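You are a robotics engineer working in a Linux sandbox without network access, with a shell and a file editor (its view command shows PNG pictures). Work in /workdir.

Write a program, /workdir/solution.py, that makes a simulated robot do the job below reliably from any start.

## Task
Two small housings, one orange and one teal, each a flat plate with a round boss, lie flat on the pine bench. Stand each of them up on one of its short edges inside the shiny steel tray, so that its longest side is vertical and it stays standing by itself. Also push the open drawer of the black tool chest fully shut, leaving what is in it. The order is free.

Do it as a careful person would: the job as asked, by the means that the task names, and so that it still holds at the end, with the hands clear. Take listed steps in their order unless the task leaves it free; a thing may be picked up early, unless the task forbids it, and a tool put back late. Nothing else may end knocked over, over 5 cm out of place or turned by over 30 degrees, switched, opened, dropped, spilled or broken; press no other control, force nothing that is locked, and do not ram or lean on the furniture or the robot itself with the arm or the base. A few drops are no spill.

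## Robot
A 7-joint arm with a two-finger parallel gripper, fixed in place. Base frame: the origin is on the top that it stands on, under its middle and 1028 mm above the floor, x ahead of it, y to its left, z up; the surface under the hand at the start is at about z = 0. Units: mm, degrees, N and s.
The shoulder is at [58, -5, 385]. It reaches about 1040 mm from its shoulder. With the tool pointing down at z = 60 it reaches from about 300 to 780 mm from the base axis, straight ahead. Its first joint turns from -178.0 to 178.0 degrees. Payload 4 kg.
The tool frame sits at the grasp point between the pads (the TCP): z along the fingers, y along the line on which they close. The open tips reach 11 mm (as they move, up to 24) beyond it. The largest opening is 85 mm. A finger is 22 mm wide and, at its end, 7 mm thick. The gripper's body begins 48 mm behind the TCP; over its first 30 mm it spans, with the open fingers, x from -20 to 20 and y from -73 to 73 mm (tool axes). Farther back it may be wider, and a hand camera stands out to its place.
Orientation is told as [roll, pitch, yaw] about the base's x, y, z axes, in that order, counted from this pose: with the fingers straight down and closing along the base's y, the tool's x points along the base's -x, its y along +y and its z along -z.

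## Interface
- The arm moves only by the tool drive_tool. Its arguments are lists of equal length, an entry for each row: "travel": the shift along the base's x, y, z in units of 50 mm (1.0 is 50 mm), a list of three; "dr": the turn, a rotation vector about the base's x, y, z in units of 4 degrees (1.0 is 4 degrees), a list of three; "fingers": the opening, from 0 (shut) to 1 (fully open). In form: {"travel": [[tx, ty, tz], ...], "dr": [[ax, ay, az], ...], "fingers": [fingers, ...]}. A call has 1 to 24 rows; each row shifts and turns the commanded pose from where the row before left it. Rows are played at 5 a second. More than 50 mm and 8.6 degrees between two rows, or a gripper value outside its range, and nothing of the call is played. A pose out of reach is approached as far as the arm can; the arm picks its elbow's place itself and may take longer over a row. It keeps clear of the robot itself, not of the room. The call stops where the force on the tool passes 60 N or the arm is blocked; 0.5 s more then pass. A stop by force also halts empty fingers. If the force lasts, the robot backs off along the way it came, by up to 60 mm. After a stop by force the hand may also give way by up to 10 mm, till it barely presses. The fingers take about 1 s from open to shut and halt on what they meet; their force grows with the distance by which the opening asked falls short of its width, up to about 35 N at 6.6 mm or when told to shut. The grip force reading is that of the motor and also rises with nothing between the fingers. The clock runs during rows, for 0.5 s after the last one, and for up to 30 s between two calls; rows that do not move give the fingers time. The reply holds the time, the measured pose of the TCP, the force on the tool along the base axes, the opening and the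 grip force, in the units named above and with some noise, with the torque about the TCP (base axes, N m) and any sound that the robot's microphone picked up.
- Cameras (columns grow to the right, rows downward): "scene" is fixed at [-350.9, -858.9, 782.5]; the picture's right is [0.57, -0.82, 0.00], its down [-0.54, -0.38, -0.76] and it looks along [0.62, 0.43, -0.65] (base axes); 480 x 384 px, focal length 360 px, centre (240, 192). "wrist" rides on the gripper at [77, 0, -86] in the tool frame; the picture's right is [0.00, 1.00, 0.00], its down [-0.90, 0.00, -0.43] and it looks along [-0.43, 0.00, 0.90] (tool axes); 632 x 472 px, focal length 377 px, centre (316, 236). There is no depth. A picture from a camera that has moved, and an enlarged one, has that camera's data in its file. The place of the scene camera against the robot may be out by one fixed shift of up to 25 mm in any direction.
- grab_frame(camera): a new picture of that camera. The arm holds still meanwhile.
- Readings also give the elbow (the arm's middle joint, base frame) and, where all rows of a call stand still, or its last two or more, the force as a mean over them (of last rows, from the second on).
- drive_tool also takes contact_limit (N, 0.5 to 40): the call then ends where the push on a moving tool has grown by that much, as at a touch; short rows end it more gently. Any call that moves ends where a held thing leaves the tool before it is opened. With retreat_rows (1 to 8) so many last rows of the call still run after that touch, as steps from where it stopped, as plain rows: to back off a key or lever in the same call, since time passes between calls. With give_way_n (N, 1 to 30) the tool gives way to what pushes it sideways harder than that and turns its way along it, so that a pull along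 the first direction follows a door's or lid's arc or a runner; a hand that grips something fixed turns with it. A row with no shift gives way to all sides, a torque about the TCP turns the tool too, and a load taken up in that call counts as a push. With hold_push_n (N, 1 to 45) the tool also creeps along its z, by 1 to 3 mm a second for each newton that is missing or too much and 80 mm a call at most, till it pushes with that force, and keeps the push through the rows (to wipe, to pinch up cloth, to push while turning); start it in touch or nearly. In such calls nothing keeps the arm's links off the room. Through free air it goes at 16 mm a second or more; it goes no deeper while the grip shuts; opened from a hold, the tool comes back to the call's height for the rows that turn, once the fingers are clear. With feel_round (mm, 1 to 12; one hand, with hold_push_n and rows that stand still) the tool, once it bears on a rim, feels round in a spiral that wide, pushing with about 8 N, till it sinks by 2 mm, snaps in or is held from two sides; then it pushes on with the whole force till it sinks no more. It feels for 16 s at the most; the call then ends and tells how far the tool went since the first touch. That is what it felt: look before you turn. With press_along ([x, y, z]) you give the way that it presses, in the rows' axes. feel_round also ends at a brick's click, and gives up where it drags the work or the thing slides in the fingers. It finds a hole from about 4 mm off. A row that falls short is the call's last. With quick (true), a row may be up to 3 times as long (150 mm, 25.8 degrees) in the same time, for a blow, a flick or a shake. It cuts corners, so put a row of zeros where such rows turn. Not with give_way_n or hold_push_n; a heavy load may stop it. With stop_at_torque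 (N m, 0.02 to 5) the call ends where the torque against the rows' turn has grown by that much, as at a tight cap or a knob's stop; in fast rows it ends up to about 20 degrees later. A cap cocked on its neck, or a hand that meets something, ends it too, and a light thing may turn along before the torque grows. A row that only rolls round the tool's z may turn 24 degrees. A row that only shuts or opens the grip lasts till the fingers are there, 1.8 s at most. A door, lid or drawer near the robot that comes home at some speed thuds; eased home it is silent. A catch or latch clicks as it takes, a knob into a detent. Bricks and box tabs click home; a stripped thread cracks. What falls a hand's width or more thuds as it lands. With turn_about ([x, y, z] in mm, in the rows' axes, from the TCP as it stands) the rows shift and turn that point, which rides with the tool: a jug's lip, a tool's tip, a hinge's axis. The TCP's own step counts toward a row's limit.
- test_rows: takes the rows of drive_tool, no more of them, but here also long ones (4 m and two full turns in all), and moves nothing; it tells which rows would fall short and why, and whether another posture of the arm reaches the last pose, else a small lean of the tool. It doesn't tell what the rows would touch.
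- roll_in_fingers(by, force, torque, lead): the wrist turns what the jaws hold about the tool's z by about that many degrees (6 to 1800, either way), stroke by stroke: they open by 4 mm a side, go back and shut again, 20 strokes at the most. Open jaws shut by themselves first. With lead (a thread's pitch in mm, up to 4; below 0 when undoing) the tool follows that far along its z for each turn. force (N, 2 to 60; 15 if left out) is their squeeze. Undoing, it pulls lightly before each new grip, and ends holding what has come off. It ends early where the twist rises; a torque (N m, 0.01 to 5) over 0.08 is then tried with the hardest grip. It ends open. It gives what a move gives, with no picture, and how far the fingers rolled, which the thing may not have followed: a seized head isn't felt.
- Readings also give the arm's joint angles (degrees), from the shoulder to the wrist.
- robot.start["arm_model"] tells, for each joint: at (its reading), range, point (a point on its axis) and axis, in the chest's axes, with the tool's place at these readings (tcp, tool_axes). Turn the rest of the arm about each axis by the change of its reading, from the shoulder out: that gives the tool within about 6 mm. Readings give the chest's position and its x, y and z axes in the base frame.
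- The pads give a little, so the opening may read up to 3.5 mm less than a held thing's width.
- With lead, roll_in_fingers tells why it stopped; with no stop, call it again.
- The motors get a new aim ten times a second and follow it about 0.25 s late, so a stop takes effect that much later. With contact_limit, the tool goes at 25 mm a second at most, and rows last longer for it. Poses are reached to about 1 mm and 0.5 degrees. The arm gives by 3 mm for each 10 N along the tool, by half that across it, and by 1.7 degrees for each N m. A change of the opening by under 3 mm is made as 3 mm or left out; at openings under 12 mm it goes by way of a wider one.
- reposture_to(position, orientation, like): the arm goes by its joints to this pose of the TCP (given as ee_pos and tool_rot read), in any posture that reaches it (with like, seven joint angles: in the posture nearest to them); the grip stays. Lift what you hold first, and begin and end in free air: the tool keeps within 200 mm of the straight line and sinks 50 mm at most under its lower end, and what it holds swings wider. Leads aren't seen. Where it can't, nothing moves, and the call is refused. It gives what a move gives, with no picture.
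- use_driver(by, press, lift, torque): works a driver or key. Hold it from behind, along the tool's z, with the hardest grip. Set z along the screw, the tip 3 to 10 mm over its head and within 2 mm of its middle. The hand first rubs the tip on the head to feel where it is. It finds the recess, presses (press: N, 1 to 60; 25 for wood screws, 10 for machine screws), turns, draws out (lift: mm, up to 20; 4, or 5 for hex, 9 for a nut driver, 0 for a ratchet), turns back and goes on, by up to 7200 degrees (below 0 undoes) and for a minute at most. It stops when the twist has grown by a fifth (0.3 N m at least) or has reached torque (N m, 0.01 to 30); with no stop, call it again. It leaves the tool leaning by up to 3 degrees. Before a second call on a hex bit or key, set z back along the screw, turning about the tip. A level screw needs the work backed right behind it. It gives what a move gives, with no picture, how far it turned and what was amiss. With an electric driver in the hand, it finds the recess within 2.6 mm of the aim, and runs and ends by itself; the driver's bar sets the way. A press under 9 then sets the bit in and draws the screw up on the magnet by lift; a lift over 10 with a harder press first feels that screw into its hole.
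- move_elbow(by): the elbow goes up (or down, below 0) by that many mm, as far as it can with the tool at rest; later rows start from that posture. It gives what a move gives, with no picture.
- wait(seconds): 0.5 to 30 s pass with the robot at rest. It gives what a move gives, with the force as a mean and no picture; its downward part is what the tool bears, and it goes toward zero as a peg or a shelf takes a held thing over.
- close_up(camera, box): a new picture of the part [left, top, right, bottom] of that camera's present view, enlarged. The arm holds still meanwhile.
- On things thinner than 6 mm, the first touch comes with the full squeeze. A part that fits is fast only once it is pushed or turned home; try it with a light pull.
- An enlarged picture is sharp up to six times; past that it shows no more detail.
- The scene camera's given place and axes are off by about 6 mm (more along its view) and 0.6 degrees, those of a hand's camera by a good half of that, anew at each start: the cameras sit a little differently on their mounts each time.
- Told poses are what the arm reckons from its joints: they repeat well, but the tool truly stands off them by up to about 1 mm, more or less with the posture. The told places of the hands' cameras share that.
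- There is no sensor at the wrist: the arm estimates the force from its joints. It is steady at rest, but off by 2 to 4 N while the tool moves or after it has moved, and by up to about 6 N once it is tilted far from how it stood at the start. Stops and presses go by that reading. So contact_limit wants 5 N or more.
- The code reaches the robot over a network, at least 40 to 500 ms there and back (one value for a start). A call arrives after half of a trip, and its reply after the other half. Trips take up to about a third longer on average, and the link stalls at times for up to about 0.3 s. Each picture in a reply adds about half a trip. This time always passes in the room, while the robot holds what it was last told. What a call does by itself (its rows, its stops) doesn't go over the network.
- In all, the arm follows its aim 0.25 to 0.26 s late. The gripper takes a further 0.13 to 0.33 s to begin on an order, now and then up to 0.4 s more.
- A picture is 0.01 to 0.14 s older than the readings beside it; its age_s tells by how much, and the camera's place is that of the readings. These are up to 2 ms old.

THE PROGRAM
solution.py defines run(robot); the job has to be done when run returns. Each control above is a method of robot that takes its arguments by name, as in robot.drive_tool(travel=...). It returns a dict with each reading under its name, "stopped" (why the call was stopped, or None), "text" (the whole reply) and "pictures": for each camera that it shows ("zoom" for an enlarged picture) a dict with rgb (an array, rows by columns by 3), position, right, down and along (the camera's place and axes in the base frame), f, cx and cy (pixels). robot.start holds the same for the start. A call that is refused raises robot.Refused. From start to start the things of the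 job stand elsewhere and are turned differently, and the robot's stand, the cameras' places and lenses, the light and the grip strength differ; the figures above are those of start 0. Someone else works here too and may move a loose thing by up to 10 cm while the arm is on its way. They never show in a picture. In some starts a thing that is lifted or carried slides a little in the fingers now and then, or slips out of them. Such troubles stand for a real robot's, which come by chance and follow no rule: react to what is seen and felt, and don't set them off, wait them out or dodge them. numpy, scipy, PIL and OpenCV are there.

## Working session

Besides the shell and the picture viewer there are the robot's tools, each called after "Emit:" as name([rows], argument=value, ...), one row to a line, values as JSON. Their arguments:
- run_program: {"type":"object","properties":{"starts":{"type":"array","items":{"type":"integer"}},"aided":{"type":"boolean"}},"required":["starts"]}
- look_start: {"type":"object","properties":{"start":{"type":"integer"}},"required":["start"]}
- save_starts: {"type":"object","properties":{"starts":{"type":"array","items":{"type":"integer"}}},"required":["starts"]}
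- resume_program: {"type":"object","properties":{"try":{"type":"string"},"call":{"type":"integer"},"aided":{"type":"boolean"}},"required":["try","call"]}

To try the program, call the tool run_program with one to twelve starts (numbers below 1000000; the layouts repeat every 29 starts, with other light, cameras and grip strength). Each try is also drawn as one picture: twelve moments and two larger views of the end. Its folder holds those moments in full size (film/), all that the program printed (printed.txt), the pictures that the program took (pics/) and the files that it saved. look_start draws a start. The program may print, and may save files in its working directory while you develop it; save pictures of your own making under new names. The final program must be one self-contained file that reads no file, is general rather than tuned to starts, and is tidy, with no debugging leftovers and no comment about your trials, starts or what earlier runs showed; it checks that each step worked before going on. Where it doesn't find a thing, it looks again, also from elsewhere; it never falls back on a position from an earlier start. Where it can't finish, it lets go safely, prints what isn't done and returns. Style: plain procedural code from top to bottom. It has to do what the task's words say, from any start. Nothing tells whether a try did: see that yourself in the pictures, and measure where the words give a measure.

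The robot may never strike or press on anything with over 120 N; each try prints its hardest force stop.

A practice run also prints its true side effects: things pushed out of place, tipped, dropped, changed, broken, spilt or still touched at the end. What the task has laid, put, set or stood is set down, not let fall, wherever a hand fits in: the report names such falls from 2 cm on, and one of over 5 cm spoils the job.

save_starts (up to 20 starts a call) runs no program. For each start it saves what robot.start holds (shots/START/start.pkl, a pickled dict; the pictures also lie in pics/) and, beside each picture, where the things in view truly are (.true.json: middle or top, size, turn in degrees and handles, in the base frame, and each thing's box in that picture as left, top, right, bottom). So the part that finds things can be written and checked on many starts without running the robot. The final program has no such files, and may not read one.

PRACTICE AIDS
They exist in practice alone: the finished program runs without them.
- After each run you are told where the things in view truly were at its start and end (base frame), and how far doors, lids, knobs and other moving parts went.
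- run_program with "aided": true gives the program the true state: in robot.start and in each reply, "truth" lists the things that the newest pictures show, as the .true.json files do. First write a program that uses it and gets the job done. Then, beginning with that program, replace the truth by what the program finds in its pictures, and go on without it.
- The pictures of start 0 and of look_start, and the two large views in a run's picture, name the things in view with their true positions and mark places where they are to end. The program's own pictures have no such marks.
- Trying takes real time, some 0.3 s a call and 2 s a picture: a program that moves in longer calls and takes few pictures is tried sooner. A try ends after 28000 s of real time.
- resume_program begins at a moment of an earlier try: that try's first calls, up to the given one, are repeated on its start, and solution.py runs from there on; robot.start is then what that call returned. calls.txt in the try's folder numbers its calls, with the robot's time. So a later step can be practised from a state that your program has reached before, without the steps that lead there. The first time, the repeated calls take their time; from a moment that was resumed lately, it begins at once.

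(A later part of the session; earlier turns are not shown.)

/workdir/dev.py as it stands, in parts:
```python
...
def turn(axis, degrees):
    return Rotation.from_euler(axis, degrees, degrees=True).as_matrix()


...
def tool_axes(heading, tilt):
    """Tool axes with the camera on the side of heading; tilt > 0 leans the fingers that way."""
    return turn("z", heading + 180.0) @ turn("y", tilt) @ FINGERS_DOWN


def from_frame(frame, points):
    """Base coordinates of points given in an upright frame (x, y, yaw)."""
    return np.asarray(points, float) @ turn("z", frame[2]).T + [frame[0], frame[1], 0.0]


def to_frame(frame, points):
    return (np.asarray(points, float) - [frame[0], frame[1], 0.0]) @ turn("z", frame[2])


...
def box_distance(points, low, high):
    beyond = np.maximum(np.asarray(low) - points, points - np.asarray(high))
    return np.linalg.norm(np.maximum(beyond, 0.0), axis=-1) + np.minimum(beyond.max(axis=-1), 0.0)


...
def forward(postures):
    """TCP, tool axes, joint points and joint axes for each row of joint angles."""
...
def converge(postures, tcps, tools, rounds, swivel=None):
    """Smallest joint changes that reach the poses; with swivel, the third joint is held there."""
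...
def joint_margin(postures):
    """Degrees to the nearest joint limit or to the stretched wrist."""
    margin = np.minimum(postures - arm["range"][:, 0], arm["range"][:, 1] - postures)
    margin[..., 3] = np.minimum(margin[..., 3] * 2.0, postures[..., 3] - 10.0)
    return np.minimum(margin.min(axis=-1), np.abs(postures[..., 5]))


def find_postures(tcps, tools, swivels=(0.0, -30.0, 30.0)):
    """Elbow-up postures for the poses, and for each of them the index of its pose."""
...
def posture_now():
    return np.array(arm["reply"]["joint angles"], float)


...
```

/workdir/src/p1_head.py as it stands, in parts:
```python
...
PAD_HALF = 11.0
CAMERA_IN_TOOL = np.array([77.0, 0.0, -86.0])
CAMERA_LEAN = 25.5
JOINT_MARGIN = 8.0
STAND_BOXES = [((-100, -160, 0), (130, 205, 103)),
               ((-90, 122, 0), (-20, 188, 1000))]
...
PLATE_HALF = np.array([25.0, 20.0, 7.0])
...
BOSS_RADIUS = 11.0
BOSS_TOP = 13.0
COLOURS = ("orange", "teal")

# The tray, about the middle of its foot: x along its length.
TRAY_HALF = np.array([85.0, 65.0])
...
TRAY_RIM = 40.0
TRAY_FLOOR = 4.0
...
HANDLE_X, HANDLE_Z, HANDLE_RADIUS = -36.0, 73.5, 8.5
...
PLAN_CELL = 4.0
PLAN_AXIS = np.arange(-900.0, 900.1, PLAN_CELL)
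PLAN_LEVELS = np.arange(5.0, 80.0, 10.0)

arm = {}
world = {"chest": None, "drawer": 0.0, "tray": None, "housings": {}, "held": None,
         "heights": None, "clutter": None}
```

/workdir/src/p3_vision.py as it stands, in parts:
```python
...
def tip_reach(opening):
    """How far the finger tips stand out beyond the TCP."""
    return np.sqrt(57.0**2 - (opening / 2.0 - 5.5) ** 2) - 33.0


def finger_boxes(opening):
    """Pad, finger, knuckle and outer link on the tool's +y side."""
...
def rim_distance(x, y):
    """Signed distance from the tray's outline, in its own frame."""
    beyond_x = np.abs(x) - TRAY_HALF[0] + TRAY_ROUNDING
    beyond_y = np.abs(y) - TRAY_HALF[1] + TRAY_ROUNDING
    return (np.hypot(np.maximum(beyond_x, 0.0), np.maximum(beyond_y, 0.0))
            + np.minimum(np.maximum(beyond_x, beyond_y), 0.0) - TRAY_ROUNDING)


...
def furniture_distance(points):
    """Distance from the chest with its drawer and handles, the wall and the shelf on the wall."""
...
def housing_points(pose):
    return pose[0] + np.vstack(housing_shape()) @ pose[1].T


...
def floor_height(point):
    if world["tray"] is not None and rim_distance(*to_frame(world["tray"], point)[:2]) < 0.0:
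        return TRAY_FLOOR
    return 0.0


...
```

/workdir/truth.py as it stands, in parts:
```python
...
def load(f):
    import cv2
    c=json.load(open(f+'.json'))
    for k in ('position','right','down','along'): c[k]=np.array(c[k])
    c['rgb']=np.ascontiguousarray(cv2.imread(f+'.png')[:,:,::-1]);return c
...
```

View /workdir/v/a.png

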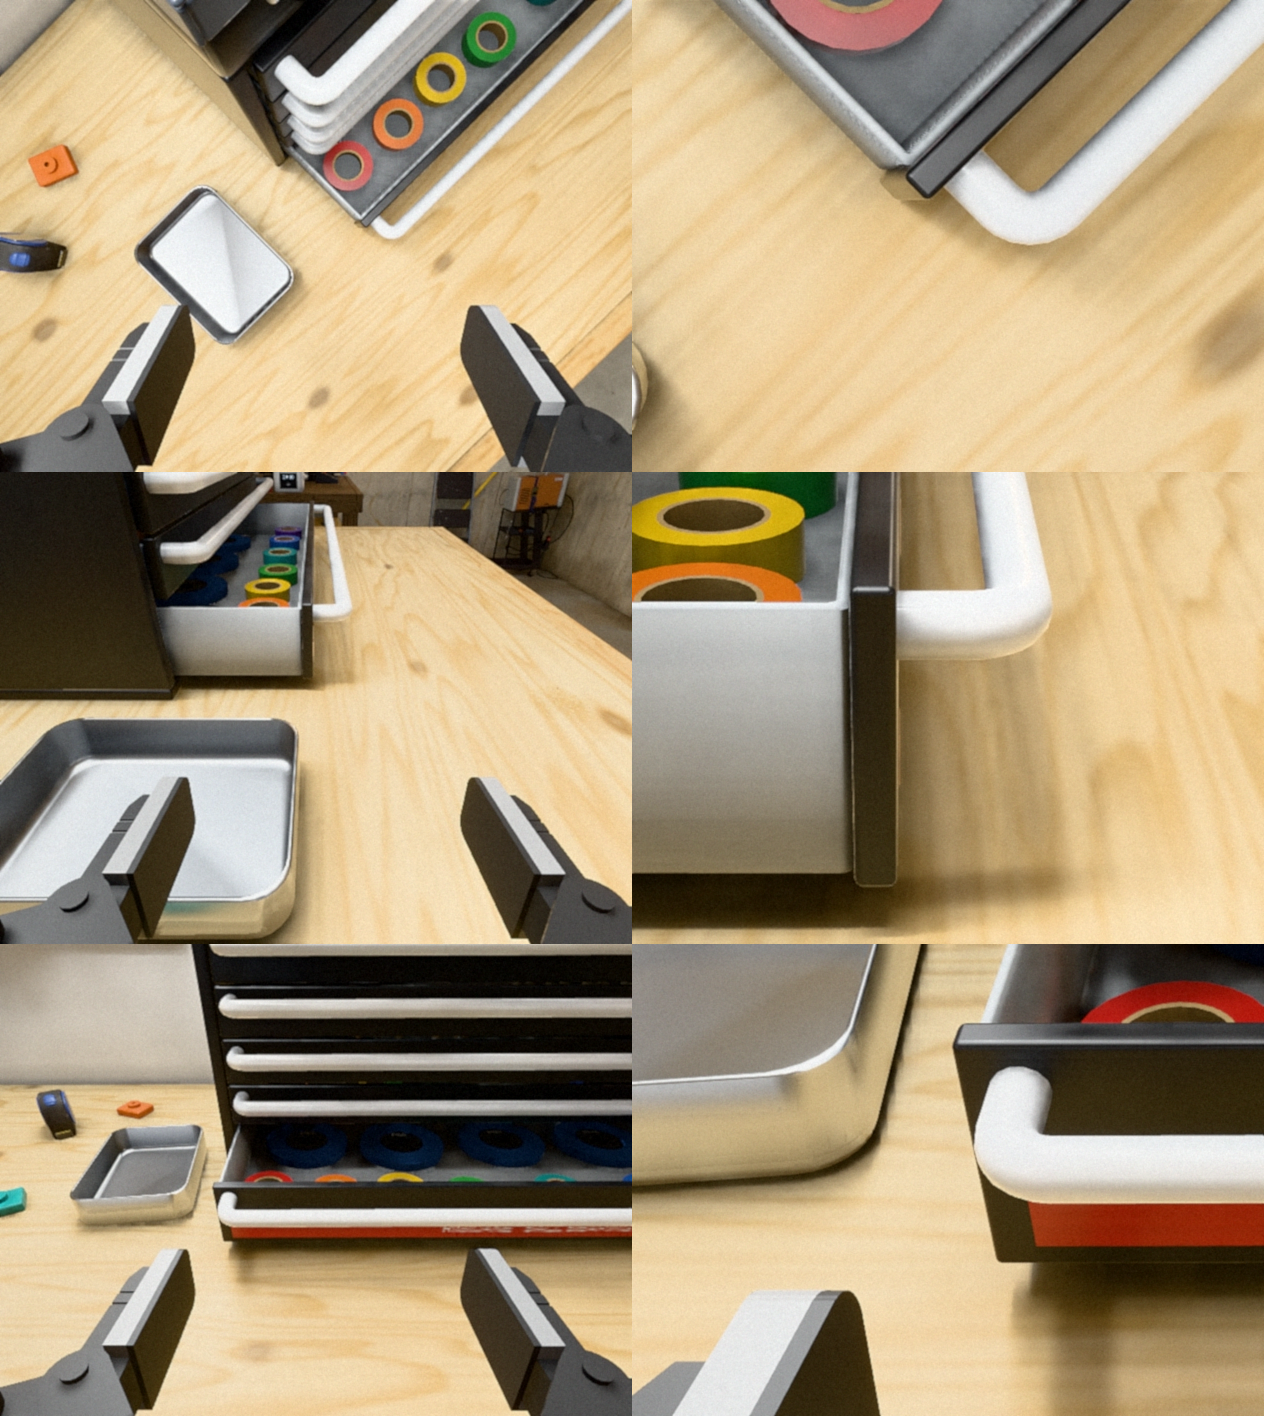

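```bash
cd /workdir && python - <<'EOF'
import pickle,numpy as np
d=pickle.load(open('shots/0/start.pkl','rb'))
m=d['arm_model']; print(m['range']); print(np.round(m['point'])); print(list(d.keys()))
EOF
cat > src/p4_plan.py <<'EOF'


# ---------------------------------------------------------------- keeping clear

def lattice(low, high, spacing):
    """Points on the faces of a box."""
    axes = [np.linspace(start, end, int((end - start) / spacing) + 2) for start, end in zip(low, high)]
    points = np.array(list(itertools.product(*axes)))
    return points[box_distance(points, low, high) > -1e-6]


def hand_spheres(opening, grip):
    """Centres in the tool frame and radii of spheres on the hand and on the housing in this grip."""
    finger = np.vstack([lattice(low, high, spacing)
                        for (low, high), spacing in zip(finger_boxes(opening), (13, 19, 16, 20))])
    camera = [(x, y, z) for x, z in CAMERA_OUTLINE for y in (-22.0, -7.0, 7.0, 22.0)]
    fittings = np.vstack([camera] + [lattice(low, high, 25) for low, high in HAND_BOXES])
    parts = [(finger, 0.0), (finger * [1, -1, 1], 0.0), (fittings, 2.0),
             ([(0.0, 0.0, z) for z in (-110.0, -135.0, -160.0)], 43.0),
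             ([(0.0, 0.0, z) for z in (-195.0, -225.0, -255.0, -285.0)], 54.0)]
    if grip is not None:
        parts.append((grip[0] + lattice(-PLATE_HALF, HOUSING_HIGH, 25) @ grip[1].T, 4.0))
    return (np.vstack([centres for centres, _ in parts]),
            np.concatenate([np.full(len(centres), radius) for centres, radius in parts]))


def clutter_distance(points):
    if world["clutter"] is None:
        return points[..., 2] - PLAN_LEVELS[-1]
    cells = np.clip(np.rint((points[..., :2] - PLAN_AXIS[0]) / PLAN_CELL), 0, len(PLAN_AXIS) - 1).astype(int)
    aside = world["clutter"][cells[..., 0], cells[..., 1]]
    above = np.maximum(points[..., 2:] - PLAN_LEVELS - 5.0, 0.0)
    return np.sqrt((aside**2 + above**2).min(axis=-1))


def obstacle_distance(points, skip=None):
    """Distance from all that stands on the bench, less the doubt about where it stands."""
    distances = [furniture_distance(points) - 15.0, clutter_distance(points) - 3.0]
    distances += [box_distance(points, low, high) - 3.0 for low, high in STAND_BOXES]
    if world["tray"] is not None:
        local = to_frame(world["tray"], points)
        wall = np.maximum(box_distance(local[..., :2], -TRAY_HALF, TRAY_HALF),
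                          -rim_distance(local[..., 0], local[..., 1]) - 4.0)
        distances.append(np.hypot(np.maximum(wall, 0.0), np.maximum(local[..., 2] - TRAY_RIM, 0.0)) - 3.0)
    for colour, (middle, axes) in world["housings"].items():
        if colour != skip:
            distances.append(box_distance((points - middle) @ axes, -PLATE_HALF, HOUSING_HIGH) - 5.0)
    return np.min(distances, axis=0)


def column_distance(points):
    """Distance from the robot's own column, up to its shoulder."""
    offset = points - arm["points"][1]
    offset[..., 2] = np.maximum(offset[..., 2], 0.0)
    return np.linalg.norm(offset, axis=-1) - COLUMN_RADIUS


def hand_clearance(tcps, tools, opening, grip=None, skip=None, tip_floor=-100.0):
    """Room round the hand in each pose; the finger tips and their load may go down to tip_floor."""
    centres, radii = hand_spheres(opening, grip)
    floor = np.where(centres[:, 2] > -25.0, tip_floor, max(tip_floor, 3.0))
    rooms = [np.zeros(0)]
    for first in range(0, len(tcps), 100):
        batch = slice(first, first + 100)
        points = tcps[batch, None] + centres @ tools[batch].transpose(0, 2, 1)
        room = np.min([obstacle_distance(points, skip), column_distance(points), points[..., 2] - floor], axis=0)
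        rooms.append((room - radii).min(axis=1))
    return np.concatenate(rooms)


def arm_clearance(postures):
    """Room round the upper arm and the forearm in each posture."""
    joints = forward(postures)[2]
    share = np.linspace(0.0, 1.0, 8)[:, None]
    upper = joints[:, None, 1] + share[1:] * (joints[:, None, 3] - joints[:, None, 1])
    fore = joints[:, None, 3] + share * (joints[:, None, 5] - joints[:, None, 3])
    points = np.concatenate([upper, fore], axis=1)
    room = np.min([obstacle_distance(points), points[..., 2], CEILING - points[..., 2]], axis=0)
    return np.minimum(room.min(axis=1), column_distance(fore).min(axis=1)) - ARM_RADIUS


def transit_clearance(postures):
    tcps, tools = forward(postures)[:2]
    hand = hand_clearance(tcps, tools, arm["opening"], world["grip"], tip_floor=20.0)
    return np.minimum(hand, arm_clearance(postures))


# ---------------------------------------------------------------- planning

def joint_distance(change):
    return np.linalg.norm(change * [1.0, 1.0, 0.7, 0.8, 0.6, 0.6, 0.5], axis=-1)


def plan_route(goal):
    """Postures that lead to the goal with room to spare, or None."""
    start = posture_now()
    margin = min(20.0, transit_clearance(np.array([start, goal])).min() - 2.0)

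    def passable(origin, end):
        steps = np.linspace(0.0, 1.0, int(joint_distance(end - origin) / 2.5) + 3)[1:-1, None]
        return all(transit_clearance(origin + (end - origin) * part).min() > margin
                   for part in (steps[len(steps) // 2 % 5::5], steps) if len(part))

    if passable(start, goal):
        return [goal]
    random = np.random.default_rng(int(arm["reply"]["t"] * 10))
    shares = np.clip(random.uniform(-0.3, 1.3, (500, 1)), 0.0, 1.0)
    spread = random.uniform(0.1, 1.0, (500, 1)) * [25, 25, 15, 25, 30, 35, 30]
    detours = start + (goal - start) * shares + spread * (random.normal(size=(500, 7)) - [0, 0.7, 0, 0, 0, 0, 0])
    detours = detours[joint_margin(detours) > JOINT_MARGIN]
    nodes = np.vstack([start, goal, detours[transit_clearance(detours) > margin + 15.0]])
    costs = joint_distance(nodes[:, None] - nodes) + 10.0
    costs[0, 1] = costs[1, 0] = np.inf
    checked = {}
    for _ in range(400):
        lengths, previous = csgraph.dijkstra(costs, indices=1, return_predecessors=True)
        if np.isinf(lengths[0]):
            break
        path = [0]
        while path[-1] != 1:
            path.append(previous[path[-1]])
        for edge in zip(path, path[1:]):
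            if edge not in checked:
                checked[edge] = passable(nodes[edge[0]], nodes[edge[1]])
            if not checked[edge]:
                costs[edge] = costs[edge[::-1]] = np.inf
                costs[[node for node in edge if node > 1]] += 3.0
                break
        else:
            return list(nodes[path[1:]])
    return None


def plan_strokes(starts, ends, tools, merits):
    """Score, start posture and index of the straight tool moves that the arm can make, best first."""
    chosen = np.argsort(-merits)[:250]
    chosen = chosen[np.isfinite(merits[chosen])]
    if not len(chosen):
        return []
    postures, index = find_postures(starts[chosen], tools[chosen])
    index = chosen[index]
    if not len(index):
        return []
    moved, margin, room = postures, joint_margin(postures), arm_clearance(postures)
    for share in (0.34, 0.67, 1.0):
        moved, reached = converge(moved, starts[index] + share * (ends - starts)[index], tools[index], 3)
        margin = np.minimum(margin, joint_margin(moved) * reached)
        room = np.minimum(room, arm_clearance(moved))
    scores = (merits[index] + 0.25 * np.minimum(margin, 30.0) + 0.15 * np.minimum(room, 50.0)
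              - 0.03 * joint_distance(postures - posture_now()))
    return [(scores[row], postures[row], index[row]) for row in np.argsort(-scores)
            if margin[row] > JOINT_MARGIN and room[row] > 5.0]


def plan_descents(tcps, tools, merits, opening, grip=None, skip=None):
    """The ways to come straight down to one of these poses, best first."""
    above = tcps + HOVER
    room = hand_clearance(tcps, tools, opening, grip, skip)
    room[room > 0] = np.minimum(room[room > 0], hand_clearance(above[room > 0], tools[room > 0], opening, grip) - 5.0)
    return plan_strokes(above, tcps, tools, np.where(room > 0.0, merits + np.minimum(room, 15.0), -np.inf))


def grip_options(pose):
    """TCPs, tool axes and widths of the ways to grip a resting housing."""
    middle, axes = pose
    top = housing_points(pose)[:, 2].max()
    lowest = max(floor_height(middle) + 2.5, top - 28.0)
    holds = [(axes[:, 1], middle, 2 * PLATE_HALF[1], lowest),
             (axes[:, 0], middle, 2 * PLATE_HALF[0], lowest),
             (axes[:, 2], middle + axes[:, 2] * (BOSS_TOP - PLATE_HALF[2]) / 2, BOSS_TOP + PLATE_HALF[2], lowest)]
    if axes[2, 2] > 0.9:
        holds += [(axes[:, side], middle, 2 * BOSS_RADIUS, middle[2] + PLATE_HALF[2] + 1.5) for side in (0, 1)]
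    options = []
    for (across, centre, width, height), side, tilt in itertools.product(holds, (90.0, -90.0), GRIP_TILTS):
        if abs(across[2]) > 0.3 or (tilt and width == 2 * BOSS_RADIUS):
            continue
        heading = np.degrees(np.arctan2(across[1], across[0])) + side
        tool = tool_axes(heading, tilt)
        corner = tool @ [-PAD_HALF * np.clip(tilt / 30.0, -1.0, 1.0), 0.0, tip_reach(width)]
        toward_hand = turn("z", heading)[:, 0] * -np.sign(tilt) * GRIP_OFFSET * (abs(tilt) > 30.0)
        options.append((np.r_[centre[:2], height] + toward_hand - corner, tool, width))
    return options


def plan_setting(grip, poses, merits, opening):
    """The ways to set a housing in this grip down in one of the poses, and the tool's poses for them."""
    tools = np.array([axes for _, axes in poses]) @ grip[1].T
    tcps = np.array([middle for middle, _ in poses]) - tools @ grip[0]
    downward = tools[:, 2, 2] < -0.45
    tcps, tools = tcps[downward], tools[downward]
    return plan_descents(tcps, tools, np.array(merits)[downward], opening, grip), tcps, tools


def upright_poses():
    """Poses of a housing that stands in the tray, and their merits: the far end is filled first."""
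    empty = all(floor_height(middle) == 0.0 for middle, _ in world["housings"].values())
    poses, merits = [], []
    for x, y in itertools.product((-45.0, -33.0, 0.0, 33.0, 45.0), (-18.0, 0.0, 18.0)):
        middle = from_frame(world["tray"], [x, y, TRAY_FLOOR + PLATE_HALF[0]])
        farther = np.hypot(*from_frame(world["tray"], [x, 0.0, 0.0])[:2]) - np.hypot(*world["tray"][:2])
        for yaw, end in itertools.product(np.arange(0.0, 360.0, 15.0), (90.0, -90.0)):
            poses.append((middle, turn("z", world["tray"][2] + yaw) @ turn("y", end)))
            merits.append(empty * (0.15 * abs(x) + 0.1 * farther) - 0.05 * abs(y))
    return poses, merits


def staging_poses(pose):
    """Poses for a housing on open bench, on the face that it rests on, and their merits."""
    height = pose[0][2] - floor_height(pose[0])
    yaw_now = np.degrees(np.arctan2(pose[1][1, 0], pose[1][0, 0]))
    poses, merits = [], []
    for bearing, radius in itertools.product(np.arange(-90.0, 91.0, 7.5), (400.0, 450.0, 500.0, 550.0)):
        middle = from_frame((*arm["points"][1][:2], bearing), [radius - 60.0, 0.0, height])
        room = obstacle_distance(middle[None])[0]
        if room > 60.0 and floor_height(middle) == 0.0:
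            for yaw in (-45.0, 0.0, 45.0, 135.0, 180.0, 225.0):
                poses.append((middle, turn("z", bearing + yaw - yaw_now) @ pose[1]))
                merits.append(0.2 * min(room, 140.0) - 0.01 * np.linalg.norm(middle - pose[0]))
    return poses, merits


def in_tool(pose, tcp, tool):
    return (pose[0] - tcp) @ tool, tool.T @ pose[1]


def plan_grips(colour, direct):
    """Ways to take a housing, best first: ones that can stand it in the tray, or else any."""
    pose = world["housings"][colour]
    others = {name: other for name, other in world["housings"].items() if name != colour}
    everything, settings, plans = world["housings"], {}, []
    for (tcp, tool, width), gap in itertools.product(grip_options(pose), FINGER_GAPS):
        ways = plan_descents(tcp[None], tool[None], np.array([gap]), width + 2 * gap, skip=colour)
        grip = in_tool(pose, tcp, tool)
        if not ways or (direct and abs(grip[1][1, 0]) > 0.5):
            continue
        merit = 15.0 * (width != 2 * BOSS_RADIUS) + 15.0 * abs(tool[2, 2])
        if direct:
            key = (width, round(tool[2, 0], 2))
            if key not in settings:
                world["housings"] = others
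                settings[key] = plan_setting(grip, *upright_poses(), width + 2 * RELEASE_GAP)[0]
                world["housings"] = everything
            if not settings[key] or width == 2 * BOSS_RADIUS:
                continue
            merit = max(score - 0.03 * joint_distance(posture - ways[0][1])
                        + 0.03 * joint_distance(posture - posture_now()) for score, posture, _ in settings[key])
        plans.append((ways[0][0] + merit, ways[0][1], (tcp, tool, width, gap)))
    return sorted(plans, key=lambda plan: -plan[0])


def plan_views(target, distance, headings, leans, stride):
    """Ways to see a target from two places stride apart, and the tool's poses for them."""
    tools, starts, ends, merits = [], [], [], []
    for heading, lean in itertools.product(headings, leans):
        tool = tool_axes(heading, lean + CAMERA_LEAN)
        tcp = target - tool_axes(heading, lean + 6.0)[:, 2] * distance - tool @ CAMERA_IN_TOOL
        for side in (-0.5, 0.5):
            tools.append(tool)
            starts.append(tcp + side * stride * tool[:, 1])
            ends.append(tcp - side * stride * tool[:, 1])
            merits.append(-0.2 * abs(lean - leans[0]))
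    tools, starts, ends = np.array(tools), np.array(starts), np.array(ends)
    room = np.minimum(*(hand_clearance(tcps, tools, arm["opening"], world["grip"]) for tcps in (starts, ends)))
    return plan_strokes(starts, ends, tools, np.where(room > 25.0, merits, -np.inf)), ends


def plan_push():
    """Ways to push the drawer shut by its handle with the finger tips, and the strokes' ends."""
    chest = world["chest"]
    side = np.sign(to_frame(chest, np.zeros(3))[1])
    inward = turn("z", chest[2])[:, 0]
    tools, ends, merits = [], [], []
    for along, swerve, tilt in itertools.product((255.0, 220.0, 170.0), (0.0, 12.0, 24.0, 35.0), (60.0, 68.0, 76.0)):
        tool = tool_axes(chest[2] - side * swerve, tilt)
        axis = from_frame(chest, [HANDLE_X, side * along, HANDLE_Z])
        tools.append(tool)
        ends.append(axis - tool[:, 2] * (HANDLE_RADIUS + tip_reach(0.0)))
        merits.append(0.2 * tilt - 0.1 * swerve - 0.02 * along)
    tools, ends = np.array(tools), np.array(ends)
    starts = ends - inward * (world["drawer"] + PUSH_RUN_UP)
    room = hand_clearance(starts, tools, 0.0)
    opening, world["drawer"] = world["drawer"], 0.0
    for share in (0.0, 0.5):
        room = np.minimum(room, hand_clearance(starts + (1 - share) * opening * inward, tools, 0.0))
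    ways = plan_strokes(starts, ends + 10.0 * inward, tools, np.where(room > 5.0, merits, -np.inf))
    world["drawer"] = opening
    return ways, ends
EOF
python - <<'EOF'
import re
p='/workdir/src/p1_head.py'
s=open(p).read()
s=s.replace('''JOINT_MARGIN = 8.0
''','''CAMERA_OUTLINE = [(63.0, -89.0), (84.0, -80.0), (96.0, -103.0), (76.0, -113.0)]
HAND_BOXES = [((-53, -13, -120), (-31, 13, -81)), ((30, -46, -161), (74, 46, -135))]
ARM_RADIUS = 62.0
COLUMN_RADIUS = 75.0
CEILING = 930.0
JOINT_MARGIN = 8.0
''')
s=s.replace('''COLOURS = ("orange", "teal")
''','''HOUSING_HIGH = np.array([PLATE_HALF[0], PLATE_HALF[1], BOSS_TOP])
COLOURS = ("orange", "teal")
''')
s=s.replace('''arm = {}
world = {"chest": None, "drawer": 0.0, "tray": None, "housings": {}, "held": None,
         "heights": None, "clutter": None}
''','''# How the work is done.
HOVER = np.array([0.0, 0.0, 75.0])
GRIP_TILTS = (-45.0, -40.0, -35.0, -15.0, 0.0, 15.0, 45.0, 50.0, 55.0)
GRIP_OFFSET = 9.0
FINGER_GAPS = (11.0, 6.0)
RELEASE_GAP = 7.0
PUSH_RUN_UP = 45.0

arm = {}
world = {"chest": None, "drawer": 0.0, "tray": None, "housings": {}, "held": None, "grip": None,
         "heights": None, "clutter": None}
''')
open(p,'w').write(s)
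EOF
```

```text
[[-175.0, 175.0], [-126.0, 126.0], [-175.0, 175.0], [2.0, 145.0], [-175.0, 175.0], [-117.0, 117.0], [-175.0, 175.0]]
[[  60.    0. -128.]
 [  58.   -5.    0.]
 [ 164.  -67.  170.]
 [ 278. -118.  340.]
 [ 413. -243.  241.]
 [ 479. -309.  191.]
 [ 479. -309.   24.]]
['stopped', 'text', 't', 'ee_pos', 'tool_rot', 'ft_force', 'moment', 'width', 'gripper_force', 'joint angles', 'elbow', 'chest position', 'chest axes', 'pictures', 'arm_model']
```

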